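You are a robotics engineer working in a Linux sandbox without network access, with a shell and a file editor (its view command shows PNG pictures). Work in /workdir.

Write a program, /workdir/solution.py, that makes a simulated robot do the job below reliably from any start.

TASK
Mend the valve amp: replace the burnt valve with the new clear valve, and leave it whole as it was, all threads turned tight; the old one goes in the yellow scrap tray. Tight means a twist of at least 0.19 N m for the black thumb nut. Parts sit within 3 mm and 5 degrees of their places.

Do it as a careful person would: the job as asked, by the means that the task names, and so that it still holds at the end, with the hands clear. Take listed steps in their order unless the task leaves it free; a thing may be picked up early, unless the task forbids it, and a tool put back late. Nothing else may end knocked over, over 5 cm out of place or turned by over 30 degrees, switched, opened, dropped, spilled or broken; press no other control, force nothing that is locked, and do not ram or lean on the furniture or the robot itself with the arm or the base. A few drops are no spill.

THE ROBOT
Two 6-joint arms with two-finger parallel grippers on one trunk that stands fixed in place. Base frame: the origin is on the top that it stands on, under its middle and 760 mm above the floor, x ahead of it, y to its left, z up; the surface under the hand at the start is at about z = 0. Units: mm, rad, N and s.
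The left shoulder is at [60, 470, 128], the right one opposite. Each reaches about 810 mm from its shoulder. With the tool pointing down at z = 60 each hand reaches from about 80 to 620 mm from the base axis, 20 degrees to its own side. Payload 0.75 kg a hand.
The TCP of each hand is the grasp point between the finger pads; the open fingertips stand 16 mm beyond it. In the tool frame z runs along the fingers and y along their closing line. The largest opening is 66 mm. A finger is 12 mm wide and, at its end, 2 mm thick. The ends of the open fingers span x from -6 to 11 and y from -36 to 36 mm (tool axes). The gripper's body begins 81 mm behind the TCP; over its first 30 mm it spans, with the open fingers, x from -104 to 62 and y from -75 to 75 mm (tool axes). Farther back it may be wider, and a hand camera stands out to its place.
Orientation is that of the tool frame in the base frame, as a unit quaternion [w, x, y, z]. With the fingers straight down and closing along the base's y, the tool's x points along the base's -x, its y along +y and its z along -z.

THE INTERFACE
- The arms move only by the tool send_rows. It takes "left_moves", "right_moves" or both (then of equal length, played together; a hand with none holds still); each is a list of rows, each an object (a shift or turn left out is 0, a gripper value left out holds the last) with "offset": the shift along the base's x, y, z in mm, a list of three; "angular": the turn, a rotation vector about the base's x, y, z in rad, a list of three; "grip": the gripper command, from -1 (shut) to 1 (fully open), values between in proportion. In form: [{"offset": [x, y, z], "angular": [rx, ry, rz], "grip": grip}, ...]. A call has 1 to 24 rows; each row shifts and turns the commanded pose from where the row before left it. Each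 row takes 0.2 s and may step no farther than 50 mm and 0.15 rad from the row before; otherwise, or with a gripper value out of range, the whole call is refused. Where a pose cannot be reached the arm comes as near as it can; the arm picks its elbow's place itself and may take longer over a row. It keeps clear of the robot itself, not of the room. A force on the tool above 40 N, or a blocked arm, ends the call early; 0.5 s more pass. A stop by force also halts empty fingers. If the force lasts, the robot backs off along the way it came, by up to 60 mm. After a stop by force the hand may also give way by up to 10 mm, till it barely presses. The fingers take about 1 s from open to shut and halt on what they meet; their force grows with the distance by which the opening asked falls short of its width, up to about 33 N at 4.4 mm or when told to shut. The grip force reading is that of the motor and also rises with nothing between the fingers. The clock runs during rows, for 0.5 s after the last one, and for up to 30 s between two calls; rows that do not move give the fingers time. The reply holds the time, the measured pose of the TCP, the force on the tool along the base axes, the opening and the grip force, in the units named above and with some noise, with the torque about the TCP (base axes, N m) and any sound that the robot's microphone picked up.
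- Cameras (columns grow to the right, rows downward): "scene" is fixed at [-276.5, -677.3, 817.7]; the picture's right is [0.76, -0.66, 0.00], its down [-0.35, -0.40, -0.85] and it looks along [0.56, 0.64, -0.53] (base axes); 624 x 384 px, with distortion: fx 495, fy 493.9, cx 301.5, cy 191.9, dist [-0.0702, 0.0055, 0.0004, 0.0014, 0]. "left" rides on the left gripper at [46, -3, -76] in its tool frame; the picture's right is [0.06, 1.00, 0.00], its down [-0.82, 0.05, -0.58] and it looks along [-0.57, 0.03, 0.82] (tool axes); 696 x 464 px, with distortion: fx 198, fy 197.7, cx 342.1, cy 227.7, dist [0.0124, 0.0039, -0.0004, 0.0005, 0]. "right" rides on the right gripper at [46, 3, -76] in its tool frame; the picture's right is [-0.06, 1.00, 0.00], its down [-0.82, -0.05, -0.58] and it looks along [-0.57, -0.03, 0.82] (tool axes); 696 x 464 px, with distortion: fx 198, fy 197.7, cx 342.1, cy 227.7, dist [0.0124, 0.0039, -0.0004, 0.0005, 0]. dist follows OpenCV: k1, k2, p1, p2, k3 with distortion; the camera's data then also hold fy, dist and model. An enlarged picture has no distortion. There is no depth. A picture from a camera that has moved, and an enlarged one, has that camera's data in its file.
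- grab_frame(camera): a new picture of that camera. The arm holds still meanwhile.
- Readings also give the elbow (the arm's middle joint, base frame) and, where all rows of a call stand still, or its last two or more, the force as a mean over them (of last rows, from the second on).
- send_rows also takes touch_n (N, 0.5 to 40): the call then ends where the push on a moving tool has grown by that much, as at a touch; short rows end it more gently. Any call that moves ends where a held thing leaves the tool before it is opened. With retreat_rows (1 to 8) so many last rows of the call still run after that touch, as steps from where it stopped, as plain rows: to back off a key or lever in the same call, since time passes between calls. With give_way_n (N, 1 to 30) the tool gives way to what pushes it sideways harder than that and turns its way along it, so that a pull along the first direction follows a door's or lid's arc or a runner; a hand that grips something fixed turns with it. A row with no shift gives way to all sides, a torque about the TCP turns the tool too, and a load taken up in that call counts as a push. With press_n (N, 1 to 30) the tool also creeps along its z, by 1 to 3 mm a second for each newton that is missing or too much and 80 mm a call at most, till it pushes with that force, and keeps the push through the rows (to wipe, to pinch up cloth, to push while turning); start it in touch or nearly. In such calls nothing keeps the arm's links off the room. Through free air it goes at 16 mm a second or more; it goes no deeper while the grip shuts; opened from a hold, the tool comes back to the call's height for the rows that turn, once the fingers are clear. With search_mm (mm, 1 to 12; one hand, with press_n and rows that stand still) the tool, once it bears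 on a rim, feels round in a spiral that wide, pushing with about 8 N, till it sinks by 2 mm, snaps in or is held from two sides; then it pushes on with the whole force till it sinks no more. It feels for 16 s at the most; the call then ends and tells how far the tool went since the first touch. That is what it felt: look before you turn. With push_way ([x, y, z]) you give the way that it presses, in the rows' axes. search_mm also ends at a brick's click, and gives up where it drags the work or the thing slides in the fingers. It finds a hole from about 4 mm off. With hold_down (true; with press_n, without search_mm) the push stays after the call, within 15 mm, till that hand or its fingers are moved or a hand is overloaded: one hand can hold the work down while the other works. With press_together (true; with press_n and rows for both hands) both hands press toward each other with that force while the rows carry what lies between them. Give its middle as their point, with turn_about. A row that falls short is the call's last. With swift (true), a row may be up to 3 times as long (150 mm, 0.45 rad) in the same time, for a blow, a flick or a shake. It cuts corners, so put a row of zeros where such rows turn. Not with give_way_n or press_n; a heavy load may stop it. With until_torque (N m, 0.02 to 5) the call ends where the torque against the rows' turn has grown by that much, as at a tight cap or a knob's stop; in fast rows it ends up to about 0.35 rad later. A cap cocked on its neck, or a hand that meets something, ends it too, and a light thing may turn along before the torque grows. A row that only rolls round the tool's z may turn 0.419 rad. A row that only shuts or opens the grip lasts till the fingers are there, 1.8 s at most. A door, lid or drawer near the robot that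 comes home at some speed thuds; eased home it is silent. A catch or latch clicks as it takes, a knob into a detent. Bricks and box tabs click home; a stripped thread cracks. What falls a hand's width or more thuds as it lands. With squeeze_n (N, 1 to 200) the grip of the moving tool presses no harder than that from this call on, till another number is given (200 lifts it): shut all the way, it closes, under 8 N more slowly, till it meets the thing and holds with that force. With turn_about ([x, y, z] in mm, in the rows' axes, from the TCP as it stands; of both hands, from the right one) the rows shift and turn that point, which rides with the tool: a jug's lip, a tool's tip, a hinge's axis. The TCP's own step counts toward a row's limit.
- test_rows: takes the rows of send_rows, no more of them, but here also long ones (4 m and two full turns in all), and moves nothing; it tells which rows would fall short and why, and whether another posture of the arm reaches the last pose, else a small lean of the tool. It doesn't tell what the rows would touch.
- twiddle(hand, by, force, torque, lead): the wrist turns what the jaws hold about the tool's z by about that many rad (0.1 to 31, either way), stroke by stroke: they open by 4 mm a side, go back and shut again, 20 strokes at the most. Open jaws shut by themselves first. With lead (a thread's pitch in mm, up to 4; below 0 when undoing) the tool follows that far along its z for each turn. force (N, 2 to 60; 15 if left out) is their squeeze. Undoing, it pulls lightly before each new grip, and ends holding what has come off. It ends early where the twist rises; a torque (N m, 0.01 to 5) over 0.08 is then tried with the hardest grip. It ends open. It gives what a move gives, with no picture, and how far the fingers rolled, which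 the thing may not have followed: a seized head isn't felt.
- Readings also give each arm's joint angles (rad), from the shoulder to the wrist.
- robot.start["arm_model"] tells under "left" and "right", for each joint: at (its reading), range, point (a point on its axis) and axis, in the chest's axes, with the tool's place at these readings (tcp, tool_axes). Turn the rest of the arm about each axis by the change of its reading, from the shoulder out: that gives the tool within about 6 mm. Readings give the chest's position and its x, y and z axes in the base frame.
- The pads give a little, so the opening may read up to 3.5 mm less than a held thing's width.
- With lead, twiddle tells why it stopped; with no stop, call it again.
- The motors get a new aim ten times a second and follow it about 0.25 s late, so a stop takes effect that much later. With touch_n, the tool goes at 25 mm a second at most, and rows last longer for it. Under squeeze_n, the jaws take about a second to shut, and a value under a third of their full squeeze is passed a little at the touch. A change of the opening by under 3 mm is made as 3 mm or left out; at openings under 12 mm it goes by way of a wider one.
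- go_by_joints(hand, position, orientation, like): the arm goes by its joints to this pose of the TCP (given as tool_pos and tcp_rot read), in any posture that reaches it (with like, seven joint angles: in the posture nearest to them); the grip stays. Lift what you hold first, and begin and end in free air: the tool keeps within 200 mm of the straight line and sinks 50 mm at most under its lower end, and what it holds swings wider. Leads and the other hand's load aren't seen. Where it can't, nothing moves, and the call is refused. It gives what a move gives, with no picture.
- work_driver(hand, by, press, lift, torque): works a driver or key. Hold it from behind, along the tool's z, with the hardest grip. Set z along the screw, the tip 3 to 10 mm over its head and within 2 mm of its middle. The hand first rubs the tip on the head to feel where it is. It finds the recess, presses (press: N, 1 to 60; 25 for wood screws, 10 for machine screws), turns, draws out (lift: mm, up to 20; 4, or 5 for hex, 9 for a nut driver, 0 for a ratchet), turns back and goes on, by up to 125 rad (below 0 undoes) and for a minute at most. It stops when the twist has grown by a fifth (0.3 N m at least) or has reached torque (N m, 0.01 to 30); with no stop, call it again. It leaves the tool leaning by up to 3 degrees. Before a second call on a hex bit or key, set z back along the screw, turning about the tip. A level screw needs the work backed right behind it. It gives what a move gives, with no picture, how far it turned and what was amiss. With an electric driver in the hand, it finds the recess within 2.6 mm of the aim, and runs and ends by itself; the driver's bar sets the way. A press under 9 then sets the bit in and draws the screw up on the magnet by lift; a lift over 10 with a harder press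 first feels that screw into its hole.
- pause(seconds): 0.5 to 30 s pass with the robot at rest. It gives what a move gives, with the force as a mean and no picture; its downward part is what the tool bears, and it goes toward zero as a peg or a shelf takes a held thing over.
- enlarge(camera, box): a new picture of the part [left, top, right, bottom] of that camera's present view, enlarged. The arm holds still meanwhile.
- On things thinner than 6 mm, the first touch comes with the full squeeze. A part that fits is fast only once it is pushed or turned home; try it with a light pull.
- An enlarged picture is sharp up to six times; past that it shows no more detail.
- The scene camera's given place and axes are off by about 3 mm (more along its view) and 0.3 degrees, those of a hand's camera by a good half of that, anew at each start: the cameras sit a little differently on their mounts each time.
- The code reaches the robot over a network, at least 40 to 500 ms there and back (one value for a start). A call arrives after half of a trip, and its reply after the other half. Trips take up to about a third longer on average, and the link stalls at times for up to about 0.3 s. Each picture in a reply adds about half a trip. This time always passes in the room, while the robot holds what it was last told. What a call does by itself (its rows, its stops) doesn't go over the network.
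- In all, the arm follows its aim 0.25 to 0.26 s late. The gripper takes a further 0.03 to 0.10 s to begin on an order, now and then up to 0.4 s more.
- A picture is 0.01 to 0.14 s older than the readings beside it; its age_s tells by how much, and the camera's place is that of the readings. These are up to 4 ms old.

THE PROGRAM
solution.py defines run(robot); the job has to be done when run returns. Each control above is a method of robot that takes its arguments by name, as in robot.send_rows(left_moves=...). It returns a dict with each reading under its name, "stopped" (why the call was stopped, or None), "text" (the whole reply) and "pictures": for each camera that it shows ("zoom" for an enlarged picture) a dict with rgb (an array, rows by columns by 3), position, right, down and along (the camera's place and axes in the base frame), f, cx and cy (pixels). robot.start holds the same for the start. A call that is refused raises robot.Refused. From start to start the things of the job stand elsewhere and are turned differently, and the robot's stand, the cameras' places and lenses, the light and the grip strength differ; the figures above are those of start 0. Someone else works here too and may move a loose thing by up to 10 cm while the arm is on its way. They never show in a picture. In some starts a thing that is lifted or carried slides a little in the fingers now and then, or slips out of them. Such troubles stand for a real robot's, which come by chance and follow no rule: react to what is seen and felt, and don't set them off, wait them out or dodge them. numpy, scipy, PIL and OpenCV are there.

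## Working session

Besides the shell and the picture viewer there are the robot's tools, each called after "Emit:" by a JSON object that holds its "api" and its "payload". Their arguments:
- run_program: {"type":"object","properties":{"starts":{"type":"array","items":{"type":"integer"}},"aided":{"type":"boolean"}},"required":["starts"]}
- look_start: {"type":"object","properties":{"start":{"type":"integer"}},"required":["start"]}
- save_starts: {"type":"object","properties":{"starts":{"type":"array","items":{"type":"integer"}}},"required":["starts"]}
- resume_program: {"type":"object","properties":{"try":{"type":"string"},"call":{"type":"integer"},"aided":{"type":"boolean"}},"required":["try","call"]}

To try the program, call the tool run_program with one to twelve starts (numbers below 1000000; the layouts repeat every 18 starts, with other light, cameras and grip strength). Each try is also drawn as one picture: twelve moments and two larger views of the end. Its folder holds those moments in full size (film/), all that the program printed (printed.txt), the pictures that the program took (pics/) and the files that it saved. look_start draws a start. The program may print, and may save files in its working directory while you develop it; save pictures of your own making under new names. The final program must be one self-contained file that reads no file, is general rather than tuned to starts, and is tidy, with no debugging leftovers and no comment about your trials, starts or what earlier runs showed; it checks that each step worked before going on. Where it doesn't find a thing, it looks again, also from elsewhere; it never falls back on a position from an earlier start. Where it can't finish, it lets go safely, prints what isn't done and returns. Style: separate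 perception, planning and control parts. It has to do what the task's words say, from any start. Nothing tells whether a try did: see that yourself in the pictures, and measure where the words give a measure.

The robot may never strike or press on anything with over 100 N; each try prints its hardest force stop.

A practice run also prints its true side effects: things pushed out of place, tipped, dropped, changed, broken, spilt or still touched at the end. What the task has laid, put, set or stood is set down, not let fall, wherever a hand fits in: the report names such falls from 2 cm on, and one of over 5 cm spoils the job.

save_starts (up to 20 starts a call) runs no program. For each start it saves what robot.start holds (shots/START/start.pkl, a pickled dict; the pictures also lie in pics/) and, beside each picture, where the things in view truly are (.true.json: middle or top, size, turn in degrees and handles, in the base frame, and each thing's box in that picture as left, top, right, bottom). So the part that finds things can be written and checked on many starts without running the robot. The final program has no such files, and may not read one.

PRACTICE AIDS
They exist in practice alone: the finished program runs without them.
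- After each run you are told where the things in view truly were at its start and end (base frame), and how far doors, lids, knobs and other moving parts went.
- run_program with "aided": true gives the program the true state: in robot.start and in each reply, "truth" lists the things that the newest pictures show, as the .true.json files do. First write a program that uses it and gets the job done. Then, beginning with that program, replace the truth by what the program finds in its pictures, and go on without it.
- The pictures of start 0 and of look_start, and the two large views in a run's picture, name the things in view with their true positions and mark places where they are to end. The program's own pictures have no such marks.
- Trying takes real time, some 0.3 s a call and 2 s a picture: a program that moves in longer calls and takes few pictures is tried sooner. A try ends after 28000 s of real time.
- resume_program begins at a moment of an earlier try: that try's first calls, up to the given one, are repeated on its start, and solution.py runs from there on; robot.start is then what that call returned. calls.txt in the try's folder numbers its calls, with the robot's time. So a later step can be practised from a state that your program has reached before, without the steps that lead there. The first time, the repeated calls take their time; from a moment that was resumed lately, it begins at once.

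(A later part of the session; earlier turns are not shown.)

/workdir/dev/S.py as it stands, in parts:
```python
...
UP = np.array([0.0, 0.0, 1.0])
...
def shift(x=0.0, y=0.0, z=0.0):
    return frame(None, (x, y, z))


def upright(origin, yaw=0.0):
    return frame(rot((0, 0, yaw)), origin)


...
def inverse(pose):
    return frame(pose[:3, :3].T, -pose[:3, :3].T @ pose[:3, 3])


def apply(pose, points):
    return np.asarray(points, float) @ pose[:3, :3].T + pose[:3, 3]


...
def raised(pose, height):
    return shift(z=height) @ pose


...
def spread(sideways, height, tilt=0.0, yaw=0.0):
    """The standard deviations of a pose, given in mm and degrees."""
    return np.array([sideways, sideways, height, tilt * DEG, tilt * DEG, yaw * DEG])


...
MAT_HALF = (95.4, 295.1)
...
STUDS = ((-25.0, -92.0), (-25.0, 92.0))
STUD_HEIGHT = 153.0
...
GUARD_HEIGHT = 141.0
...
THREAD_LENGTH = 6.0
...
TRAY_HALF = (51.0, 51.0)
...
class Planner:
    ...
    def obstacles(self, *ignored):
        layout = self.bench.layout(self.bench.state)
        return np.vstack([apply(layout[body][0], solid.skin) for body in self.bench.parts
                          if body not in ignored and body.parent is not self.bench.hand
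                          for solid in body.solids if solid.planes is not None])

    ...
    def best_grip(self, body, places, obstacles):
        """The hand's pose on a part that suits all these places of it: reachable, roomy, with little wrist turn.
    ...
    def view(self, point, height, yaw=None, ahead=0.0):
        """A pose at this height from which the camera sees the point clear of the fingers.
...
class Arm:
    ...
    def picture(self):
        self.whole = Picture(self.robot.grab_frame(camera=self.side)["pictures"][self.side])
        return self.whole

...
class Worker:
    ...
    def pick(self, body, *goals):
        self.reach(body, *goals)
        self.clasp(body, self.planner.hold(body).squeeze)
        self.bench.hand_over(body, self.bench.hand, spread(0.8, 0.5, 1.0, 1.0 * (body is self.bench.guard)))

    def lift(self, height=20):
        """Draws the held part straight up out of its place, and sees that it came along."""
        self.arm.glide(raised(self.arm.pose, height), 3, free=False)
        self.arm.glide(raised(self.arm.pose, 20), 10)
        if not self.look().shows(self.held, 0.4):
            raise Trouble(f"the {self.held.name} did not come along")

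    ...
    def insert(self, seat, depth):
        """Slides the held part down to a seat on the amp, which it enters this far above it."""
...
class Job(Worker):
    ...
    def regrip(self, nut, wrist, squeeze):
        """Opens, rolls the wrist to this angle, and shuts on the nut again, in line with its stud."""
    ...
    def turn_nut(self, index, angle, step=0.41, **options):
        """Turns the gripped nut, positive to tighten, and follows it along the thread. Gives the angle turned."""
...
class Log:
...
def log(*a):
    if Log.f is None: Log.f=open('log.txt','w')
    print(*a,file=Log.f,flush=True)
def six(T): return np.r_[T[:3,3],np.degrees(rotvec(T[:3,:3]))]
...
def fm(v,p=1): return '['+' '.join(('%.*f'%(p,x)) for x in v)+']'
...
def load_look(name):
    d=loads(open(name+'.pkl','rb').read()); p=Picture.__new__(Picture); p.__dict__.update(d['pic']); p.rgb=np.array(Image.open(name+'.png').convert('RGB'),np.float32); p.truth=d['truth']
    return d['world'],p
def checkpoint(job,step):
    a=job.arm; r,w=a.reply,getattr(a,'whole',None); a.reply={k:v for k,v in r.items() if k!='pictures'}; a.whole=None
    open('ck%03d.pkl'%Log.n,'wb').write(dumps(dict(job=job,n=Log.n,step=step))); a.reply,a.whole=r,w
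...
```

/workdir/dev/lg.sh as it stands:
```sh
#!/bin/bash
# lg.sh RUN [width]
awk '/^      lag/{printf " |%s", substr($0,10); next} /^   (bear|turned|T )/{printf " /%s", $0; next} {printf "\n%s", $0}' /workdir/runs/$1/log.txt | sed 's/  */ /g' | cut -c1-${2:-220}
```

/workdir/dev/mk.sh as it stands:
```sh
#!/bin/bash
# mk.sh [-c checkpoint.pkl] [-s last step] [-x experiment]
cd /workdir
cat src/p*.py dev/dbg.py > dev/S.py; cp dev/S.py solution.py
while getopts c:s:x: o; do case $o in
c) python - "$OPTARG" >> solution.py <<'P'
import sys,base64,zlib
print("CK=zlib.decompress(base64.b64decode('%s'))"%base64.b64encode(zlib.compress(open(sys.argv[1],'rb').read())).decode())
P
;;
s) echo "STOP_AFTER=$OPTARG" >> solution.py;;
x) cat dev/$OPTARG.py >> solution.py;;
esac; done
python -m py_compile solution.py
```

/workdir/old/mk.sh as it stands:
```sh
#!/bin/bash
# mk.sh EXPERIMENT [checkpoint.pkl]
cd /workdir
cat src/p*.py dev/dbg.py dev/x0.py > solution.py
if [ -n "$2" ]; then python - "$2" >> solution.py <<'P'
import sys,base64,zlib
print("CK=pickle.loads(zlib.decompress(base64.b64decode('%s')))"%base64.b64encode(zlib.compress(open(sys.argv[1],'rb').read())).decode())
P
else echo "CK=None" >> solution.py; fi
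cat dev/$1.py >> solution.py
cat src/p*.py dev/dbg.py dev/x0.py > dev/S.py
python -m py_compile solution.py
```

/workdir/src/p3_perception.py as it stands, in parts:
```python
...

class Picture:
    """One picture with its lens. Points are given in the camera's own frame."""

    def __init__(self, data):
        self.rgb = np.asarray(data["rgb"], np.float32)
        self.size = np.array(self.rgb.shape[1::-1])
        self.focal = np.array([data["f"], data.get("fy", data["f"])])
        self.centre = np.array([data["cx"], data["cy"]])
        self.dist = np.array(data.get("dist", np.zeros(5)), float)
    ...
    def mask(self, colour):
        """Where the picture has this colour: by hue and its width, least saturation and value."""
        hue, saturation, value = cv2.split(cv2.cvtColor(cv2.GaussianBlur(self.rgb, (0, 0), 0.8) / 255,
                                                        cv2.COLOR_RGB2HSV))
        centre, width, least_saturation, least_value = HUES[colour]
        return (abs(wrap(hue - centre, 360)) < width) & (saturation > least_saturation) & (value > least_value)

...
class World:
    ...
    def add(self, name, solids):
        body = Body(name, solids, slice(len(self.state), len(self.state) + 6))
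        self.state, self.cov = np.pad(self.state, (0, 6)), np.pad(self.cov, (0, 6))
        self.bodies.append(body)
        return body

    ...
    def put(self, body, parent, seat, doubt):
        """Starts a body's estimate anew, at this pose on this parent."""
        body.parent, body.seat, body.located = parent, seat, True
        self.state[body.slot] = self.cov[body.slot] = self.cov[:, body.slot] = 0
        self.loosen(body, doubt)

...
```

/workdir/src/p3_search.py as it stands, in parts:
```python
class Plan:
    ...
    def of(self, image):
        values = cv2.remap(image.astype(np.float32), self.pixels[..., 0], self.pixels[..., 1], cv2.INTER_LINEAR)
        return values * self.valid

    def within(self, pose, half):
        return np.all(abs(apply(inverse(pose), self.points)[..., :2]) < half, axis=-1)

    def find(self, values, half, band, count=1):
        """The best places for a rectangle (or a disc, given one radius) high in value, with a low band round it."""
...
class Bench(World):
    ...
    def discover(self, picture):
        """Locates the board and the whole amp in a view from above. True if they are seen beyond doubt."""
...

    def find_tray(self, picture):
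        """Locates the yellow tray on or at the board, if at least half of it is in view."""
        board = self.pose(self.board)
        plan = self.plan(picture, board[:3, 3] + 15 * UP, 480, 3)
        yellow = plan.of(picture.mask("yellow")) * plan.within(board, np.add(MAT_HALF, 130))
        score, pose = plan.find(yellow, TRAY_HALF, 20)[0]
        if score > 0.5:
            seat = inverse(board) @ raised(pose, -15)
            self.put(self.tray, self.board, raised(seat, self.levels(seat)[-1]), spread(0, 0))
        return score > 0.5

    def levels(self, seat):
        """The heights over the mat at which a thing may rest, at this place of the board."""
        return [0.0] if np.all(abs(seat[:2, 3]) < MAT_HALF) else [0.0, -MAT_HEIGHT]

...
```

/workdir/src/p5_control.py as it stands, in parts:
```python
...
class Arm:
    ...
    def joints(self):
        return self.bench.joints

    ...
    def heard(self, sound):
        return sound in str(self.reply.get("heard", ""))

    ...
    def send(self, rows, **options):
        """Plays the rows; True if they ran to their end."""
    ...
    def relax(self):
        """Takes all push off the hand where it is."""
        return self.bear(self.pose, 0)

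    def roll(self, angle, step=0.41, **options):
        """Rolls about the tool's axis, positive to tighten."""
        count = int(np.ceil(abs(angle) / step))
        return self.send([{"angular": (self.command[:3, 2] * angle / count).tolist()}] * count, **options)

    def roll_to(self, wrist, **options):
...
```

```bash
cd /workdir; python - <<'E'
p='src/p3_perception.py'; s=open(p).read()
a=s.index("HUES = "); b=s.index("class Picture")
s=s[:a]+'''HUES = {"red": (0, 13, 0.4, 0.1), "blue": (210, 30, 0.2, 0.08),
        "yellowish": (51, 16, 0.15, 0.25), "yellow": (56, 10, 0.45, 0.3)}


'''+s[b:]
open(p,'w').write(s)
p='src/p3_search.py'; s=open(p).read()
a=s.index("    def find_tray"); b=s.index("    def levels")
s=s[:a]+'''    def find_tray(self, picture):
        """Locates the tray, if most of it is in view. Off the mat, only a pure yellow tells it from wood."""
        self.tray.located, board = False, self.pose(self.board)
        plan = self.plan(picture, board[:3, 3] + 15 * UP, 440, 3.5, behind_parts=True)
        yellow = np.where(plan.within(board, MAT_HALF), plan.of(picture.mask("yellowish")),
                          plan.of(picture.mask("yellow")) * plan.within(board, np.add(MAT_HALF, 130)))
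        score, pose = plan.find(yellow, TRAY_HALF, 20)[0]
        if score > 0.6:
            seat = inverse(board) @ raised(pose, -15)
            self.put(self.tray, self.board, raised(seat, self.levels(seat)[-1]), spread(0, 0))
        self.score = score
        return self.tray.located

'''+s[b:]
open(p,'w').write(s)
E
bash dev/mk.sh; cat > dev/t6.py <<'E'
import sys; sys.path.insert(0,'dev'); from S import *
import glob
from multiprocessing import Pool
def one(n):
    w,p=load_look(n[:-4])
    if p.focal[0]>300: return None
    if n.endswith('d.pkl'): w.discover(p)
    w.tray.located=False
    board=w.pose(w.board); seen=w.plan(p,apply(board,(44,-232,15)),48,6,True).valid.mean()
    t=time.time(); ok=w.find_tray(p)
    return '%s seen %.2f score %.2f %s'%(n[5:-4],seen,w.score,fm(six(w.tray.seat)[[0,1,5]]-(44,-232,0),0) if ok else ''),seen,ok,time.time()-t
if __name__=='__main__':
    out=[o for o in Pool(2).map(one,sorted(glob.glob('runs/02[57]*/L*.pkl'))) if o]
    for o in out:
        if o[1]>.7 or o[2]: print(o[0],end=' | ')
    print(max(o[3] for o in out))
E
OMP_NUM_THREADS=1 python dev/t6.py;  bash dev/lg.sh 027_start0 200 | sed -n '113,260p' | grep -v -E "^- |g40 t"
```

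```text
025_start0/L004d seen 1.00 score 0.81 [1 -2 87] | 025_start0/L007 seen 0.99 score 0.80 [1 -2 87] | 025_start0/L011 seen 0.93 score 0.86 [3 -13 -1] | 025_start0/L183 seen 0.83 score 0.66 [-0 -16 5] | 025_start0/L202 seen 0.84 score 0.48  | 025_start1/L004d seen 0.70 score 0.63 [-13 -1 70] | 025_start2/L004d seen 0.88 score 0.73 [-8 -2 11] | 025_start2/L007 seen 0.99 score 0.78 [-1 5 2] | 025_start2/L011 seen 0.92 score 0.87 [2 -10 4] | 025_start2/L180 seen 0.85 score 0.68 [-1 -11 4] | 025_start2/L198 seen 0.64 score 0.62 [23 3 43] | 025_start2/L200 seen 0.83 score 0.68 [2 -4 4] | 027_start0/L210 seen 0.75 score 0.68 [3 -23 86] | 027_start0/L225 seen 0.83 score 0.75 [3 -16 86] | 027_start0/L228 seen 0.70 score 0.60 [7 -2 68] | 027_start0/L237 seen 0.70 score 0.62 [10 -2 68] | 027_start0/L245 seen 0.72 score 0.60 [10 -9 47] | 027_start0/L249 seen 0.90 score 0.66 [7 8 86] | 027_start0/L300 seen 0.57 score 0.62 [4 -12 -1] | 027_start0/L303 seen 0.57 score 0.64 [7 -12 -0] | 027_start0/L313 seen 0.61 score 0.65 [7 -12 -0] | 1.339916706085205
#284 look board:70/0.69 amp:106/0.88 guard:329/0.94 | hand [-23.9 -2.6 183.8 -0.7 0.3 -90.5] corr [0.0 0.1 0.2 -0.0 0.0 -0.0]
 offset guard 0.5 -0.2 0.5
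== STEP 9 screw the first thumb nut tight call 284
#285 17r [-7.3 263.6 -144.9] 1.23 t 435.0 p [229.6 412.8 66.5] J6 -0.075 F [0.9 0.6 1.6] T [0.00 0.03 -0.02] op 65.7 0.0 | [4 10 -7 2 -8 -1]
#287 look board:74/1.00 nut0:56/1.00 nut1:52/0.96 | hand [-32.8 264.8 52.2 -0.3 -0.4 -21.3] corr [0.6 -0.3 0.0 -0.0 -0.0 0.1]
#288 look board:8/1.00 nut0:156/0.92 nut1:139/0.95 | hand [-33.1 264.7 52.0 -0.3 -0.4 -21.3] corr [-0.2 -0.1 -0.2 -0.0 -0.1 0.0]
#289 3r [-1.0 -2.0 -18.3] 0.01 t 439.0 p [228.8 411.2 47.8] J6 -0.068 F [1.4 0.8 2.1] T [0.03 0.09 -0.09] op 39.9 0.1 | [9 12 -10 -1 -3 7]
#290 3r [0.4 1.1 -16.6] 0.00 t 440.4 p [229.3 410.9 31.5] J6 -0.070 F [0.5 -0.7 2.4] T [0.02 0.07 0.05] op 39.9 0.0 | [3 11 -9 -3 -1 3]
#291 look board:60/1.00 nut0:74/0.91 nut1:62/0.97 | hand [-33.3 262.6 18.9 -0.2 0.1 -21.0] corr [0.1 0.2 -0.0 0.0 0.2 0.0]
#292 2r [2.6 -0.8 3.7] 0.00 t 442.1 p [228.3 412.0 31.3] J6 -0.068 F [1.2 0.4 -2.4] T [-0.03 -0.07 -0.02] op 39.9 0.1 | [7 -2 -15 -3 -2 10]
#293 2r [1.2 -0.5 -0.2] -0.00 t 443.3 p [228.3 412.0 31.3] J6 -0.068 F [-0.4 0.3 -1.3] T [-0.06 -0.05 -0.03] op 39.9 0.1 | [6 -0 -16 -0 -8 5]
#294 2r [0.4 -0.1 0.0] 0.00 t 444.5 p [229.0 411.4 31.1] J6 -0.066 F [-1.2 -0.5 -0.8] T [0.01 0.04 0.03] op 39.9 0.2 | [6 -1 -17 -3 -4 4]
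 settled [0.2 0.3 0.4 0.0 -0.3 -0.1] beside 0.43 sag [6 -0 -16 -1 -3 4] play [2 12 7 1 2 4]
#295 1r [0.0 0.0 0.0] 0.00 g0 squeeze_n=22 t 446.1 p [229.0 411.4 31.1] J6 -0.065 F [-0.6 2.1 -0.3] T [-0.03 0.04 -0.01] op 22.4 19.2 | [6 -1 -17 -3 -4 2]
#296 2r [2.7 -1.4 8.8] 0.00 t 447.2 p [230.3 410.8 36.9] J6 -0.059 F [-0.5 0.9 -3.6] T [-0.02 -0.01 -0.03] op 22.4 19.2 | [5 -4 -26 -0 8 2]
#297 2r [0.3 -0.8 21.3] -0.00 t 448.4 p [231.0 409.1 58.3] J6 -0.054 F [-1.6 0.8 -2.5] T [0.01 -0.04 0.01] op 22.4 19.2 | [3 -4 -24 -2 2 -2]
#298 look board:60/1.00 nut0:41/0.88 nut1:15/1.00 | hand [-31.5 261.4 46.0 -0.5 -1.2 -20.6] corr [0.0 -0.0 0.3 0.0 -0.1 -0.1] | held [-30.8 261.5 27.1 0.9 -0.9 -110.8] grip [0.2 -0.3 18.9 0.2 -0.3 90.
#299 18r [-3.2 -352.0 145.9] -0.72 t 453.4 p [233.9 59.7 201.0] J6 0.115 F [-2.1 5.6 -2.8] T [-0.06 0.00 0.04] op 22.4 19.1 | [2 3 -38 -1 9 -9]
#300 look board:33/0.58 amp:49/0.98 guard:168/0.99 nut0:41/0.95 | hand [-28.6 -92.5 187.6 0.4 0.5 -59.7] corr [0.2 0.3 -0.2 -0.2 -0.1 0.1] | held [-28.4 -92.5 168.2 -0.2 1.6 -149.9] grip [0.2 -0.5 19.
#301 look board:50/0.56 amp:16/1.00 guard:124/1.00 nut0:109/0.94 | hand [-29.0 -92.5 187.3 0.5 0.5 -59.9] corr [-0.3 0.0 -0.2 0.1 -0.0 -0.1] | held [-28.6 -92.5 168.0 0.1 1.5 -150.1] grip [0.2 -0.6 19
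#302 2r [3.9 4.4 -5.3] 0.01 t 455.7 p [235.9 56.7 191.7] J6 0.106 F [3.1 -5.5 2.0] T [0.08 0.02 0.02] op 22.4 18.4 | [-10 -28 -5 0 -3 -11]
#303 look board:32/0.59 amp:47/0.98 guard:164/0.92 nut0:42/0.98 | hand [-26.8 -95.7 178.0 -0.5 0.3 -60.2] corr [0.2 -0.1 -0.0 -0.1 0.0 0.1] | held [-26.4 -96.0 158.5 -0.1 0.1 -150.4] grip [0.2 -0.5 19
#304 look board:51/0.57 amp:15/1.00 guard:95/1.00 nut0:111/0.96 | hand [-27.0 -95.6 178.1 -0.5 0.3 -60.2] corr [-0.2 0.1 0.0 -0.0 -0.0 -0.0] | held [-26.5 -96.0 158.6 -0.2 0.3 -150.4] grip [0.2 -0.7 1
#305 2r [1.3 4.4 -1.7] 0.00 t 458.1 p [237.2 61.9 189.7] J6 0.096 F [2.7 -6.7 1.5] T [0.06 0.04 0.06] op 22.4 19.3 | [-6 -26 -10 -6 -1 -1]
#306 2r [-0.7 -4.8 -2.0] 0.01 t 459.2 p [238.2 61.1 189.8] J6 0.103 F [-1.4 1.0 -1.0] T [-0.02 -0.06 -0.04] op 22.4 19.3 | [-3 -11 -24 3 4 1]
#307 2r [-1.3 1.6 0.1] -0.01 t 460.4 p [236.4 62.9 190.3] J6 0.101 F [-1.8 3.0 -1.8] T [-0.04 0.00 0.06] op 22.4 19.4 | [-3 -12 -20 2 -2 -7]
#308 2r [1.3 -1.4 0.5] 0.00 t 461.6 p [237.4 61.0 190.2] J6 0.101 F [0.6 -0.5 -0.2] T [0.07 0.00 0.00] op 22.4 19.1 | [-3 -13 -22 -2 1 -3]
#309 2r [-0.3 0.6 -0.2] -0.00 t 462.8 p [237.4 60.9 190.2] J6 0.101 F [0.3 -1.5 -0.4] T [0.06 0.00 -0.01] op 22.4 19.5 | [-3 -12 -22 -1 4 -3]
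#310 2r [-0.1 0.2 -0.0] -0.00 t 463.9 p [237.4 60.9 190.2] J6 0.101 F [-1.2 0.3 -1.9] T [-0.01 -0.02 0.04] op 22.4 19.3 | [-3 -12 -22 -1 6 -3]
 settled [-0.1 -0.1 -4.2 0.8 0.1 -0.0] beside 0.57 sag [-3 -12 -22 -2 3 -3] play [4 14 14 3 2 4]
 offset nut0 0.2 10.2 0.8
#311 7r [1.3 -2.6 -15.6] 0.00 t 466.1 p [237.6 60.4 179.9] J6 0.101 F [-2.7 6.3 -1.0] T [-0.01 -0.12 0.05] op 22.4 19.1 | [-4 -2 -21 0 -3 -5]
 offset nut0 0.2 -0.0 0.9
#312 2r [-3.5 4.2 5.3] -0.00 t 467.3 p [237.5 60.6 179.9] J6 0.101 F [3.6 -5.8 2.6] T [0.13 0.08 0.00] op 22.4 19.5 | [0 -26 -2 -2 -5 -2]
#313 look board:32/0.75 amp:45/1.00 guard:172/0.90 nut0:42/0.79 | hand [-25.3 -91.4 166.2 -0.8 -0.0 -60.0] corr [0.1 0.3 -0.2 -0.1 0.0 0.1] | held [-25.0 -91.6 146.5 0.2 -0.1 -150.2] grip [0.1 -0.3 19
 offset nut0 0.4 -0.5 0.2
#314 2r [2.8 -2.7 -0.0] 0.00 t 469.0 p [237.5 60.7 180.0] J6 0.101 F [-3.2 6.1 -2.2] T [-0.06 -0.02 0.02] op 22.4 18.9 | [-3 -12 -22 -2 2 -3] / bear 0 [-0.0 -0.1 -0.1 -0.0 -0.0 -0.0]
#316 7r [0.0 0.0 0.0] 2.74 t 472.4 p [238.7 60.9 180.6] J6 2.845 F [-0.9 1.1 -0.7] T [0.02 0.04 -0.02] op 40.7 0.0 | [-3 -13 -19 4 0 4]
#317 look board:52/0.69 amp:103/0.91 guard:323/0.89 nut0:72/0.86 | hand [-23.8 -91.5 167.3 -0.6 -0.5 97.6] corr [0.3 -0.0 -0.1 -0.1 -0.2 0.6]
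#318 2r [-0.3 -0.7 -6.7] -0.01 t 474.1 p [238.0 60.1 178.7] J6 2.850 F [-2.0 3.0 -0.5] T [-0.06 -0.03 0.04] op 40.7 0.0 | [-3 -0 -22 1 7 -12]
 settled [-0.5 0.6 0.8 0.5 0.1 -0.3] beside 0.79 sag [-3 -13 -22 -2 4 -6] play [4 14 14 3 2 4]
#319 2r [0.7 0.4 5.9] 0.01 t 475.3 p [238.6 60.9 177.7] J6 2.847 F [-1.0 3.0 -2.3] T [-0.03 0.06 -0.05] op 40.7 0.0 | [-3 -15 -23 3 2 -3] / bear 0 [-0.6 -0.8 0.9 -0.3 0.1 0.2]
#320 1r [0.0 0.0 0.0] 0.00 g0 squeeze_n=8 t 477.3 p [237.9 60.1 178.0] J6 2.847 F [-1.3 1.1 0.4] T [-0.08 -0.04 -0.03] op 24.7 5.8 | [-5 -16 -20 1 1 -2]
#321 2r [-1.1 1.6 -6.5] -0.01 t 478.6 p [237.7 60.3 178.0] J6 2.847 F [-1.0 0.6 1.0] T [-0.17 -0.04 -0.01] op 24.7 5.3 | [-4 -2 -20 1 13 -5] / bear 5 [-0.2 0.4 1.4 0.2 0.2 0.0]
#322 14r [0.0 0.0 0.0] -5.69 until_torque=0.12 t 482.1 p [238.0 60.1 177.2] J6 -2.834 F [-0.4 -0.1 -0.5] T [-0.02 -0.01 0.05] op 24.7 5.4 | [-4 -5 -18 2 11 -24] / turned 5.678 twist 0.05
#323 2r [1.2 -1.7 5.0] 0.02 t 483.3 p [237.9 60.1 177.2] J6 -2.836 F [-2.5 3.6 0.0] T [-0.09 -0.03 -0.04] op 24.7 5.0 | [-3 -14 -21 -3 2 -1] / bear 0 [0.1 -0.0 0.0 -0.1 -0.1 0.2]
#325 14r [0.0 0.0 0.0] 5.67 t 488.1 p [239.8 59.1 178.7] J6 2.841 F [2.3 -4.0 1.3] T [0.05 0.03 -0.03] op 39.5 0.1 | [-2 -13 -16 2 6 8]
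#326 look board:39/0.85 amp:104/0.85 guard:323/0.93 nut0:72/0.85 | hand [-23.0 -93.3 165.3 -0.3 -0.4 97.2] corr [-0.1 0.1 -0.2 -0.0 -0.0 0.4]
#327 2r [-1.0 0.5 1.6] -0.01 t 489.8 p [237.8 60.2 178.8] J6 2.843 F [-1.0 -0.4 -1.2] T [-0.03 -0.01 0.04] op 39.5 0.1 | [-3 -14 -21 1 5 -8]
 settled [-0.1 0.2 -0.1 -0.1 -0.2 -0.2] beside 0.29 sag [-3 -13 -22 -2 4 -6] play [4 14 14 3 2 4]
#328 2r [0.8 -0.3 0.0] 0.00 t 491.0 p [237.5 61.1 179.6] J6 2.841 F [-1.7 3.0 -2.8] T [-0.05 0.00 -0.02] op 39.5 0.0 | [-4 -13 -19 0 -4 -4] / bear 0 [0.3 -0.9 -0.8 -0.3 -0.0 0.2]
#329 1r [0.0 0.0 0.0] 0.00 g0 squeeze_n=8 t 493.2 p [237.7 60.1 179.4] J6 2.841 F [-2.2 3.6 0.4] T [-0.10 -0.01 0.00] op 23.9 9.2 | [-3 -13 -20 -2 2 -3]
#330 14r [0.0 0.0 0.0] -5.68 until_torque=0.12 t 496.7 p [237.8 60.4 178.8] J6 -2.834 F [-0.4 -0.5 -1.9] T [0.03 0.06 0.04] op 23.9 8.8 | [-3 -14 -21 -2 2 -18] / turned 5.675 twist 0.04
#331 2r [-0.0 0.2 -0.0] 0.01 t 497.9 p [237.8 60.5 178.8] J6 -2.836 F [-1.3 2.0 0.2] T [-0.13 0.02 -0.05] op 23.9 8.4 | [-3 -13 -23 -2 4 -4] / bear 0 [-0.0 -0.1 -0.0 -0.0 -0.0 0.1]
#333 14r [0.0 0.0 0.0] 5.67 t 502.7 p [237.7 60.7 179.7] J6 2.836 F [-0.6 1.4 -1.1] T [0.03 0.04 -0.06] op 39.9 0.0 | [-4 -12 -20 0 -0 8]
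#334 look board:55/0.73 amp:104/0.86 guard:322/0.89 nut0:73/0.86 | hand [-24.7 -91.7 166.4 0.3 0.1 96.9] corr [0.2 0.1 -0.0 0.0 -0.1 0.4]
#335 2r [-2.4 2.7 0.7] -0.01 t 504.4 p [238.2 60.8 178.3] J6 2.841 F [2.4 -6.1 1.5] T [0.08 -0.01 0.05] op 39.9 0.1 | [-2 -25 -9 4 3 -8]
#336 2r [1.2 -3.0 -1.4] -0.00 t 505.6 p [237.6 60.4 178.4] J6 2.836 F [-0.6 2.3 -1.2] T [0.00 -0.04 0.04] op 39.9 0.1 | [-4 -12 -22 5 5 -11]
 settled [-0.2 0.0 -0.8 0.1 0.1 -0.0] beside 0.28 sag [-3 -12 -22 0 4 -6] play [4 13 14 3 2 4]
#337 2r [0.6 0.1 0.0] 0.00 t 506.8 p [237.6 61.1 178.3] J6 2.836 F [-1.3 2.4 -1.3] T [-0.05 -0.01 -0.02] op 39.9 0.1 | [-3 -12 -23 1 2 -5] / bear 0 [-0.0 -0.7 0.1 -0.2 -0.0 0.1]
#338 1r [0.0 0.0 0.0] 0.00 g0 squeeze_n=8 t 509.0 p [237.6 60.8 178.3] J6 2.836 F [0.1 0.6 -1.0] T [0.05 -0.01 0.06] op 22.8 8.0 | [-4 -12 -24 2 4 -5]
#339 14r [0.0 0.0 0.0] -5.67 until_torque=0.12 t 512.6 p [237.5 60.8 177.5] J6 -2.834 F [-1.0 0.3 -1.6] T [0.04 0.03 0.07] op 22.8 8.9 | [-3 -15 -22 2 1 -22] / turned 5.670 twist 0.07
#340 2r [-0.1 0.4 -0.9] 0.01 t 513.8 p [237.5 60.9 177.4] J6 -2.838 F [-1.8 2.0 -0.5] T [-0.10 0.03 -0.05] op 22.8 8.6 | [-3 -12 -23 0 4 -4] / bear 0 [-0.0 -0.1 0.1 -0.0 -0.0 0.2]
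#342 14r [0.0 0.0 0.0] 5.68 t 518.5 p [238.1 60.0 178.8] J6 2.841 F [0.2 -0.9 -0.1] T [0.03 0.00 -0.06] op 39.5 0.1 | [-3 -12 -18 1 4 6]
#343 look board:49/0.76 amp:104/0.90 guard:320/0.90 nut0:72/0.85 | hand [-24.5 -92.4 165.4 -0.1 -0.2 97.3] corr [-0.1 0.1 -0.2 -0.0 -0.1 0.5]
#344 2r [-0.3 -1.1 -6.6] -0.01 t 520.2 p [237.4 60.7 177.4] J6 2.848 F [-1.7 1.0 0.3] T [0.08 0.01 0.04] op 39.5 0.1 | [-3 3 -23 3 5 -12]
 settled [0.2 -0.3 -0.6 -0.3 -0.1 -0.3] beside 0.43 sag [-3 -12 -22 0 4 -6] play [4 13 14 3 2 4]
#345 2r [0.2 0.9 6.2] 0.01 t 521.4 p [237.3 61.7 177.5] J6 2.847 F [-1.2 1.6 -1.3] T [0.05 0.01 0.00] op 39.5 0.0 | [-3 -12 -21 2 -2 -4] / bear 0 [0.1 -1.0 -0.1 -0.3 -0.0 0.2]
#346 1r [0.0 0.0 0.0] 0.00 g0 squeeze_n=8 t 523.6 p [237.3 61.8 177.7] J6 2.847 F [0.1 0.7 0.6] T [0.11 0.05 -0.03] op 23.6 9.5 | [-2 -11 -22 1 -1 -6]
#347 14r [0.0 0.0 0.0] -5.68 until_torque=0.12 t 527.2 p [237.1 61.1 177.6] J6 -2.836 F [-1.4 1.9 -0.2] T [-0.07 0.03 0.09] op 22.8 5.8 | [-3 -12 -21 0 -1 -20] / turned 5.682 twist 0.09
#348 2r [-0.3 0.4 0.2] 0.01 t 528.4 p [237.1 61.1 177.6] J6 -2.841 F [-2.5 3.1 0.3] T [-0.13 0.02 0.02] op 22.8 6.4 | [-2 -12 -22 -2 3 1] / bear 0 [0.0 -0.0 0.0 0.0 -0.2 0.4]
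#350 14r [0.0 0.0 0.0] 5.68 t 533.1 p [237.4 61.4 179.9] J6 2.843 F [-1.9 3.8 -2.2] T [-0.04 -0.02 0.00] op 39.9 0.0 | [-3 -12 -14 3 -6 6]
#351 look board:58/0.67 amp:103/0.84 guard:320/0.90 nut0:70/0.81 | hand [-25.2 -91.1 166.5 0.6 0.2 97.3] corr [-0.1 -0.0 -0.2 -0.1 -0.0 0.2]
#352 2r [-0.9 2.4 0.2] -0.01 t 534.8 p [237.8 60.5 176.1] J6 2.843 F [2.7 -6.8 1.6] T [0.07 0.01 0.05] op 39.9 0.1 | [-3 -27 -6 0 -1 -5]
 settled [-0.2 0.1 -0.2 -0.1 -0.1 0.1] beside 0.25 sag [-3 -12 -21 0 2 -6] play [4 14 14 3 2 4]
#353 2r [1.6 -3.1 -1.8] -0.00 t 536.0 p [237.9 60.3 176.1] J6 2.843 F [0.1 -0.2 -0.7] T [0.07 -0.01 0.02] op 39.9 0.0 | [-3 -13 -20 0 2 -6] / bear 0 [-0.1 0.2 -0.0 -0.0 -0.0 -0.0]
#354 1r [0.0 0.0 0.0] 0.00 g0 squeeze_n=8 t 538.2 p [237.4 60.9 176.2] J6 2.843 F [0.1 1.4 -0.1] T [0.02 0.12 -0.02] op 23.9 9.1 | [-4 -12 -21 1 -1 -7]
#355 14r [0.0 0.0 0.0] -5.68 until_torque=0.12 t 542.1 p [237.8 60.2 176.0] J6 -2.841 F [-1.7 1.6 -0.7] T [0.01 0.00 0.05] op 22.8 5.7 | [-4 -12 -21 1 4 -15] / turned 5.687 twist 0.05
#356 2r [-0.0 -0.3 -0.1] 0.01 t 543.3 p [237.8 60.2 176.0] J6 -2.850 F [-1.5 1.8 -1.1] T [-0.11 0.01 -0.02] op 22.8 5.5 | [-3 -12 -21 0 2 2] / bear 0 [-0.0 0.0 -0.0 -0.0 -0.0 0.5]
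#358 14r [0.0 0.0 0.0] 5.68 t 548.0 p [237.6 60.8 176.0] J6 2.836 F [-1.2 2.7 -1.9] T [-0.06 -0.06 -0.04] op 39.9 0.1 | [-3 -12 -22 2 0 7]
#359 look board:48/0.83 amp:109/0.85 guard:329/0.91 nut0:73/0.75 | hand [-25.1 -91.5 162.6 0.3 0.0 96.8] corr [-0.2 0.2 -0.2 0.0 0.1 0.1]
 settled [0.1 -0.4 -1.0 -0.3 -0.0 0.0] beside 0.36 sag [-3 -12 -21 0 2 -6] play [4 14 14 3 2 4]
#360 2r [-0.2 0.6 -0.0] -0.01 t 549.8 p [237.9 61.6 175.9] J6 2.838 F [-0.4 1.4 -2.4] T [-0.06 -0.01 0.04] op 39.9 0.0 | [-3 -14 -19 2 -3 -6] / bear 0 [-0.3 -0.8 0.1 -0.3 -0.0 -0.0]
#361 1r [0.0 0.0 0.0] 0.00 g0 squeeze_n=8 t 552.0 p [237.7 59.9 176.1] J6 2.838 F [-1.0 -0.9 0.6] T [0.00 -0.10 0.03] op 23.9 8.3 | [-4 -14 -18 1 3 -5]
#362 14r [0.0 0.0 0.0] -5.68 until_torque=0.12 t 555.5 p [238.0 60.1 176.1] J6 -2.840 F [-0.6 -0.4 -0.8] T [0.02 0.03 0.08] op 22.8 5.0 | [-2 -13 -19 -1 4 -15] / turned 5.675 twist 0.08
#363 2r [0.4 -0.7 0.1] 0.01 t 556.7 p [238.0 60.1 176.1] J6 -2.847 F [-0.6 3.0 -0.1] T [-0.10 0.04 -0.02] op 22.8 4.7 | [-3 -12 -21 0 2 -0] / bear 0 [-0.0 0.0 -0.0 -0.0 -0.0 0.4]
#365 14r [0.0 0.0 0.0] 5.69 t 561.5 p [238.3 59.9 178.0] J6 2.841 F [-1.0 1.7 -1.7] T [-0.06 -0.09 -0.02] op 39.9 0.0 | [-3 -11 -16 1 -2 9]
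#366 look board:49/0.88 amp:117/0.88 guard:326/0.90 nut0:70/0.79 | hand [-24.5 -92.6 164.5 0.1 -0.1 97.0] corr [-0.3 0.1 -0.2 0.1 0.0 0.1]
#367 2r [-2.1 3.1 0.1] -0.01 t 563.3 p [237.1 60.8 175.7] J6 2.845 F [1.9 -5.2 1.9] T [0.08 0.01 0.08] op 39.9 0.1 | [-4 -26 -3 2 -7 -9]
#368 2r [3.3 -3.9 -8.7] -0.00 t 564.5 p [238.2 60.9 171.9] J6 2.840 F [-2.3 4.3 -2.4] T [0.02 0.06 0.03] op 39.9 0.2 | [-3 -3 -21 -0 -4 -8]
#369 2r [-1.9 0.9 12.7] 0.01 t 565.7 p [238.3 59.5 175.3] J6 2.843 F [0.4 -2.3 -1.6] T [0.01 0.01 -0.08] op 39.9 0.0 | [-3 -28 -13 4 -5 -3]
#370 2r [0.7 -0.5 -11.7] -0.01 t 566.9 p [238.4 60.2 173.5] J6 2.840 F [-0.4 2.7 -0.5] T [-0.11 0.02 0.06] op 39.9 0.1 | [-3 -0 -22 3 6 -7]
 settled [-0.6 0.3 0.7 -0.4 0.1 0.1] beside 0.64 sag [-3 -14 -20 1 0 -5] play [4 13 14 3 3 4]
#371 2r [0.3 0.4 5.3] 0.00 t 568.1 p [238.8 59.8 172.7] J6 2.840 F [0.5 -1.5 -0.4] T [0.11 0.00 0.00] op 39.9 0.1 | [-3 -16 -19 1 2 -5] / bear 0 [-0.4 0.4 0.8 -0.0 -0.0 0.0]
#372 1r [0.0 0.0 0.0] 0.00 g0 squeeze_n=8 t 570.3 p [237.7 59.6 173.1] J6 2.840 F [0.8 -1.7 -0.1] T [0.14 0.01 0.00] op 23.9 6.0 | [-5 -16 -17 0 -1 -5]
#373 2r [0.0 0.0 0.0] -0.63 until_torque=0.12 t 572.0 p [236.7 59.0 173.0] J6 2.215 F [-2.3 0.7 -0.3] T [-0.06 -0.02 0.09] op 23.2 8.2 | [-6 -16 -18 -3 -0 -10] / turned 0.626 twist 0.09
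#374 24r [0.0 0.0 0.0] -2.82 until_torque=0.1 t 577.5 p [238.2 62.5 172.8] J6 -0.614 F [-1.6 1.1 -2.0] T [0.06 0.08 0.07] op 22.8 8.2 
#375 19r [0.0 0.0 0.0] -2.23 until_torque=0.1 t 582.5 p [240.1 59.1 172.9] J6 -2.625 F [0.7 0.8 0.8] T [-0.08 -0.02 -0.12] op 23.2 9.7 STOP stopped in row 18 (left hand): the torque grew by the amount
#377 9r [0.0 0.0 0.0] 3.61 t 586.4 p [237.1 61.5 173.4] J6 0.981 F [-1.2 3.1 -1.0] T [0.03 -0.03 -0.05] op 40.3 0.2 | [1 -21 33 -10 -58 11]
#378 look board:89/0.97 amp:86/0.78 guard:259/0.90 nut0:72/0.81 | hand [-25.5 -90.9 160.0 2.1 1.4 -9.1] corr [-0.0 0.1 0.0 -0.0 -0.0 0.3]
#379 2r [-2.6 1.0 14.1] -0.01 t 588.1 p [236.6 61.6 177.9] J6 0.990 F [0.0 0.2 -3.3] T [-0.03 -0.04 0.07] op 40.3 0.1 | [5 -46 37 -12 -62 -4]
#380 2r [0.3 -0.9 -2.6] -0.01 t 589.3 p [239.7 58.7 180.4] J6 0.986 F [2.5 -5.3 1.3] T [0.08 0.05 0.03] op 40.3 0.1 | [8 -48 58 -9 -70 -10]
#381 2r [-0.6 -0.1 -2.6] 0.00 t 590.5 p [239.4 59.2 177.3] J6 0.986 F [2.4 -6.0 1.2] T [0.12 -0.03 0.03] op 40.3 0.1 | [9 -40 45 -9 -57 -6]
#382 2r [1.3 -2.1 -10.8] 0.00 t 591.6 p [236.6 59.6 171.6] J6 0.986 F [-2.5 5.7 -1.4] T [-0.02 -0.04 0.04] op 40.3 0.2 | [1 -16 26 -5 -48 -11]
#383 2r [1.3 1.4 15.3] 0.00 t 592.8 p [237.8 59.3 176.0] J6 0.983 F [0.1 0.0 -1.4] T [0.03 0.04 0.02] op 40.3 0.0 | [3 -44 32 -13 -54 -3]
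#384 2r [1.4 -2.2 -13.2] 0.00 t 594.0 p [239.5 57.8 173.1] J6 0.983 F [-2.7 6.1 -2.0] T [-0.08 0.00 0.00] op 40.3 0.2 | [2 -23 34 -9 -53 0]
#385 2r [-1.6 -0.2 8.7] 0.00 t 595.2 p [237.9 57.2 178.7] J6 0.986 F [-1.9 2.9 -2.2] T [-0.06 -0.03 -0.01] op 40.3 0.0 | [2 -31 36 -8 -56 1]
#386 2r [2.0 -0.5 -6.7] 0.00 t 596.4 p [238.3 57.6 176.4] J6 0.990 F [-2.7 6.0 -3.1] T [-0.04 0.04 -0.06] op 40.3 0.0 | [1 -16 28 -13 -50 1]
 settled [-0.7 2.9 -3.1 -2.5 -1.7 -0.2] beside 2.98 sag [2 -31 18 -9 -57 -4] play [5 14 17 3 5 4]
#387 2r [0.2 -2.8 9.7] -0.00 t 597.8 p [240.6 53.7 182.4] J6 0.990 F [-1.2 1.5 -0.7] T [0.04 -0.01 -0.04] op 40.3 0.1 | [2 -36 46 -6 -65 -5] / bear 0 [-2.3 3.9 -6.0 0.7 0.5 -0.0]
#388 1r [0.0 0.0 0.0] 0.00 g0 squeeze_n=200 t 599.4 p [240.2 52.9 182.3] J6 0.990 F [-1.5 1.2 -0.5] T [0.03 -0.07 0.03] op 0.0 24.2 | [3 -35 45 -13 -61 -4]
!! TROUBLE Trouble the fingers did not shut on the thumb nut
cpu 8.302752364
```

```bash
cd /workdir; python - <<'E'
p='src/p5_control.py'; s=open(p).read()
s=s.replace('''        count = int(np.ceil(abs(angle) / step))
        return self.send([{"angular": (self.command[:3, 2] * angle / count).tolist()}] * count, **options)
''','''        count, start, wrist = int(np.ceil(abs(angle) / step)), self.command, self.joints[5]
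        done = self.send([{"angular": (start[:3, 2] * angle / count).tolist()}] * count, **options)
        if not done:
            self.command = start @ upright((0, 0, 0), wrist - self.joints[5])
        return done
''')
open(p,'w').write(s)
E
cat > dev/x1.py <<'E'
def EXPERIMENT(job):
    self=job; index=0
    arm, bench, nut = self.arm, self.bench, self.bench.nuts[index]
    seat = shift(*STUDS[index], GUARD_HEIGHT + THREAD_LENGTH)
    self.pick(nut)
    self.lift(5)
    grip, _ = self.planner.best_grip(nut, [bench.pose(bench.amp) @ seat], self.planner.obstacles(nut))
    self.insert(self.planner.turned(nut, seat, grip), STUD_HEIGHT - seat[2, 3])
    arm.relax()
    bench.put(nut, bench.amp, seat, spread(0.3, 0.3))
    turned = 0.0
    while turned < 2 * self.THREAD_TURN:
        line = self.regrip(nut, arm.WRIST_RANGE, 8)
        quick = np.clip(self.THREAD_TURN - 3 - turned, 0, arm.joints[5] + arm.WRIST_RANGE)
        if quick > 0.1:
            turned += self.turn_nut(index, quick, until_torque=0.12)
        if not arm.reply["stopped"] and arm.joints[5] + arm.WRIST_RANGE > 0.2:
            turned += self.turn_nut(index, arm.joints[5] + arm.WRIST_RANGE, 0.12, until_torque=0.1)
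        if arm.reply["stopped"]:
            break
    log('TOTAL',turned, arm.reply['text'])
    self.regrip(nut, 1.0, 200)
    checkpoint(job,9); log('CK',Log.n)
    for _ in range(70):
        self.turn_nut(index, 0.02)
        if arm.heard('crack'): break
    log(arm.reply['text'])
E
bash dev/mk.sh -c runs/027_start0/ck284.pkl -x x1
```

```text
(no output)
```

Emit:
{"api": "resume_program", "payload": {"try": "027_start0", "call": 284, "aided": true}}

```text
start 0: the program ran to its end; ended at 607 s after 105 calls; force stops 0; side effects: none; picture: runs/028_start0/film.png
truly, at the start (base frame, mm): red valve amp middle [258.0, 150.0, 88.0], turned -90.0 degrees; steel valve guard middle [240.0, 150.0, 146.0], turned -90.0 degrees; clear valve middle [240.0, 186.0, 103.0], turned -90.0 degrees; clear valve middle [220.0, -35.0, 54.0], turned -90.0 degrees; black thumb nut middle [240.0, 242.0, 158.0], turned -90.0 degrees; black thumb nut middle [240.0, 58.0, 158.0], turned -90.0 degrees; burnt valve middle [240.0, 114.0, 103.0], turned -90.0 degrees; amp scrap top [309.0, -82.0, 15.0], turned -90.0 degrees; music box lid middle [268.0, -630.0, 80.0], turned to -0.0 degrees (shut 0.0, open 100.0); coffee mill crank middle [490.0, -383.0, 101.0], turned to 0.0 degrees (shut 0.0, open 360.0); valve amp leaflet middle [464.0, 356.0, 133.0], turned -90.0 degrees; coffee bean jar middle [470.0, -470.0, 50.0], turned -90.0 degrees; music box crank middle [280.0, -657.0, 40.0], turned to 0.0 degrees (shut 0.0, open 360.0); music box middle [270.0, -630.0, 38.0], turned -90.0 degrees; coffee pot middle [270.0, -263.0, 45.0], turned 90.0 degrees; tea glass middle [450.0, -620.0, 43.0], turned 90.0 degrees
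truly, at the end (base frame, mm): red valve amp middle [228.0, 109.0, 88.0], turned -69.0 degrees; steel valve guard middle [211.0, 101.0, 145.0], turned -69.0 degrees; clear valve middle [198.0, 136.0, 103.0], turned -69.0 degrees; clear valve middle [224.0, 69.0, 103.0], turned -68.0 degrees; black thumb nut middle [272.0, 406.0, 17.0], turned -106.0 degrees; black thumb nut middle [244.0, 16.0, 158.0], turned -100.0 degrees; burnt valve middle [397.0, 66.0, 16.0], turned 156.0 degrees; amp scrap top [315.0, -92.0, 15.0], turned -90.0 degrees; repair work board middle [269.0, 140.0, 13.0], turned -90.0 degrees; yellow scrap tray middle [315.0, -92.0, 22.0], turned -90.0 degrees; music box lid middle [268.0, -630.0, 80.0], turned to -0.0 degrees (shut 0.0, open 100.0); soda bottle middle [520.0, -60.0, 98.0], turned 90.0 degrees; coffee mill crank middle [490.0, -383.0, 101.0], turned to 0.0 degrees (shut 0.0, open 360.0); coffee bean jar middle [470.0, -470.0, 50.0], turned -90.0 degrees; music box crank middle [280.0, -657.0, 40.0], turned to 0.0 degrees (shut 0.0, open 360.0); music box middle [270.0, -630.0, 38.0], turned -90.0 degrees
truly, parts that move: music box lid turns from 0 (shut) to 100 (open) degrees: -0 at the start, -0 to -0 on the way, -0 at the end; coffee mill crank turns from 0 (shut) to 360 (open) degrees: 0 at the start, 0 to 0 on the way, 0 at the end; music box crank turns from 0 (shut) to 360 (open) degrees: 0 at the start, 0 to 0 on the way, 0 at the end; soda stand head slides from 0 (shut) to 150 (open) mm: 0 at the start, 0 to 0 on the way, 0 at the end; soda siphon stand gas button slides from 0 (shut) to 6 (open) mm: -0 at the start, -0 to -0 on the way, -0 at the end
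on.py", line 1639, in run
    if EXPERIMENT: EXPERIMENT(job if CK else Job(spy))
                   ~~~~~~~~~~^^^^^^^^^^^^^^^^^^^^^^^^^
  File "solution.py", line 1666, in EXPERIMENT
    self.regrip(nut, 1.0, 200)
    ~~~~~~~~~~~^^^^^^^^^^^^^^^
  File "solution.py", line 1593, in g
    r=f(s,*a,**k); report(s,m,r,*a); return r
  File "solution.py", line 1356, in regrip
    self.clasp(nut, squeeze)
    ~~~~~~~~~~^^^^^^^^^^^^^^
  File "solution.py", line 1233, in clasp
    raise Trouble(f"the fingers did not shut on the {body.name}")
<run_path>.Trouble: the fingers did not shut on the thumb nut
```

```bash
cd /workdir; bash dev/lg.sh 028_start0 230 | tail -42 | grep -v -E "^- "; grep -A6 TOTAL runs/028_start0/log.txt | cut -c1-600
```

```text
right_wrist_force: [-1.1, 0.4, -0.4]
right_torque: [-0.03, -0.01, -0.01]
right_opening: 66.1
right_grip_force: 0.1
right_joint angles: [0.0, -0.333, 0.0, 1.59, 0.002, 1.904, 0.003]
right_elbow: [18.0, -470.0, 431.2]
left joints allow a turn about the tool's z of: [0.175, -5.76]
chest position: [0.2, -0.0, 128.0]
chest axes: [[1.0, 0.0, 0.0], [0.0, 1.0, 0.0], [0.0, 0.0, 1.0]]
stopped in row 19 (left hand): the held thing left the tool; the commanded pose is now the measured one
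#377 1r [0.0 0.0 0.0] 0.00 g40 t 591.4 p [242.3 52.8 178.2] J6 -2.854 F [0.8 -1.6 0.8] T [0.06 0.06 -0.02] op 39.9 0.1 | [1 -15 -11 3 27 -12]
#378 10r [0.0 0.0 0.0] 3.84 t 594.2 p [234.7 58.3 180.0] J6 0.970 F [-4.2 8.6 7.4] T [0.21 0.14 -0.32] op 38.0 0.0 | [1 -41 32 -21 -67 17]
#379 look board:87/0.47 amp:61/0.03 guard:255/0.07 nut0:70/0.09 | hand [-27.9 -93.7 166.0 1.3 2.0 -10.0] corr [0.1 0.2 -0.5 0.2 0.1 0.1]
#380 2r [-2.6 3.0 -0.4] -0.02 t 595.9 p [234.6 58.5 179.9] J6 0.977 F [-2.1 4.5 7.1] T [0.18 0.18 -0.04] op 38.8 0.0 | [5 -43 37 -24 -56 -5]
#381 2r [1.6 -0.1 -2.7] -0.01 t 597.1 p [234.9 58.8 179.6] J6 0.967 F [-2.9 4.7 8.4] T [0.11 0.23 -0.11] op 38.8 0.1 | [3 -36 34 -23 -55 -7]
#382 2r [4.8 1.3 -2.4] 0.02 t 598.3 p [235.0 58.7 179.4] J6 0.967 F [-5.1 7.6 11.1] T [0.15 0.15 -0.28] op 38.4 0.1 | [-6 -33 37 -28 -61 7]
#383 2r [1.1 -3.8 -9.0] -0.00 t 599.5 p [234.9 58.3 179.5] J6 0.972 F [-10.0 21.0 15.1] T [-0.31 0.15 -0.25] op 37.6 0.0 | [-3 -2 21 -34 -53 7]
#384 2r [1.5 -0.7 -1.0] 0.00 t 600.7 p [235.0 57.6 179.6] J6 0.974 F [-12.5 23.8 15.3] T [-0.30 0.18 -0.27] op 37.6 0.0 | [-3 -3 25 -40 -61 11]
#385 2r [1.6 -0.9 -0.4] 0.00 t 601.9 p [235.1 57.1 179.9] J6 0.981 F [-13.1 23.6 16.2] T [-0.30 0.24 -0.25] op 37.2 0.0 | [-8 -1 26 -35 -65 9]
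#386 2r [0.7 -1.1 -0.5] 0.00 t 603.2 p [235.5 56.4 180.1] J6 0.983 F [-14.0 23.6 15.8] T [-0.31 0.21 -0.26] op 37.2 0.0 | [-5 2 23 -43 -64 15]
#387 2r [1.0 -0.2 -0.8] 0.00 t 604.4 p [235.6 55.7 180.7] J6 0.991 F [-14.2 24.4 16.2] T [-0.28 0.25 -0.26] op 37.2 0.0 | [-8 -2 33 -41 -75 13]
 settled [1.9 4.7 -7.5 -3.8 0.0 0.2] beside 5.14 sag [-1 -15 7 -36 -72 6] play [4 14 17 3 3 6]
#388 2r [-2.0 -5.6 14.0] -0.01 t 605.5 p [239.2 50.9 179.7] J6 0.993 F [-10.4 18.3 4.7] T [0.10 0.12 -0.16] op 38.4 0.0 | [-2 -27 23 -27 -63 3] / bear 0 [-3.6 4.9 0.9 0.5 0.8 -0.1]
#389 1r [0.0 0.0 0.0] 0.00 g0 squeeze_n=200 t 606.9 p [245.7 45.4 176.6] J6 0.993 F [-2.8 5.7 -1.7] T [0.01 0.05 -0.08] op 0.0 26.1 | [5 -35 25 -24 -28 5]
Traceback (most recent call last):
 File "solution.py", line 1639, in run
 if EXPERIMENT: EXPERIMENT(job if CK else Job(spy))
 ~~~~~~~~~~^^^^^^^^^^^^^^^^^^^^^^^^^
 File "solution.py", line 1666, in EXPERIMENT
 self.regrip(nut, 1.0, 200)
 ~~~~~~~~~~~^^^^^^^^^^^^^^^
 File "solution.py", line 1593, in g
 r=f(s,*a,**k); report(s,m,r,*a); return r
 File "solution.py", line 1356, in regrip
 self.clasp(nut, squeeze)
 ~~~~~~~~~~^^^^^^^^^^^^^^
 File "solution.py", line 1233, in clasp
 raise Trouble(f"the fingers did not shut on the {body.name}")
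<run_path>.Trouble: the fingers did not shut on the thumb nut

cpu 3.576497566
TOTAL 39.7699482397349 t: 590.0
left_tool_pos: [242.2, 52.8, 178.2]
left_tcp_rot: [0.034, 0.912, -0.408, -0.001]
left_wrist_force: [0.2, 1.9, -1.3]
left_torque: [-0.05, -0.01, 0.0]
left_opening: 5.3
left_grip_force: 2.1
```

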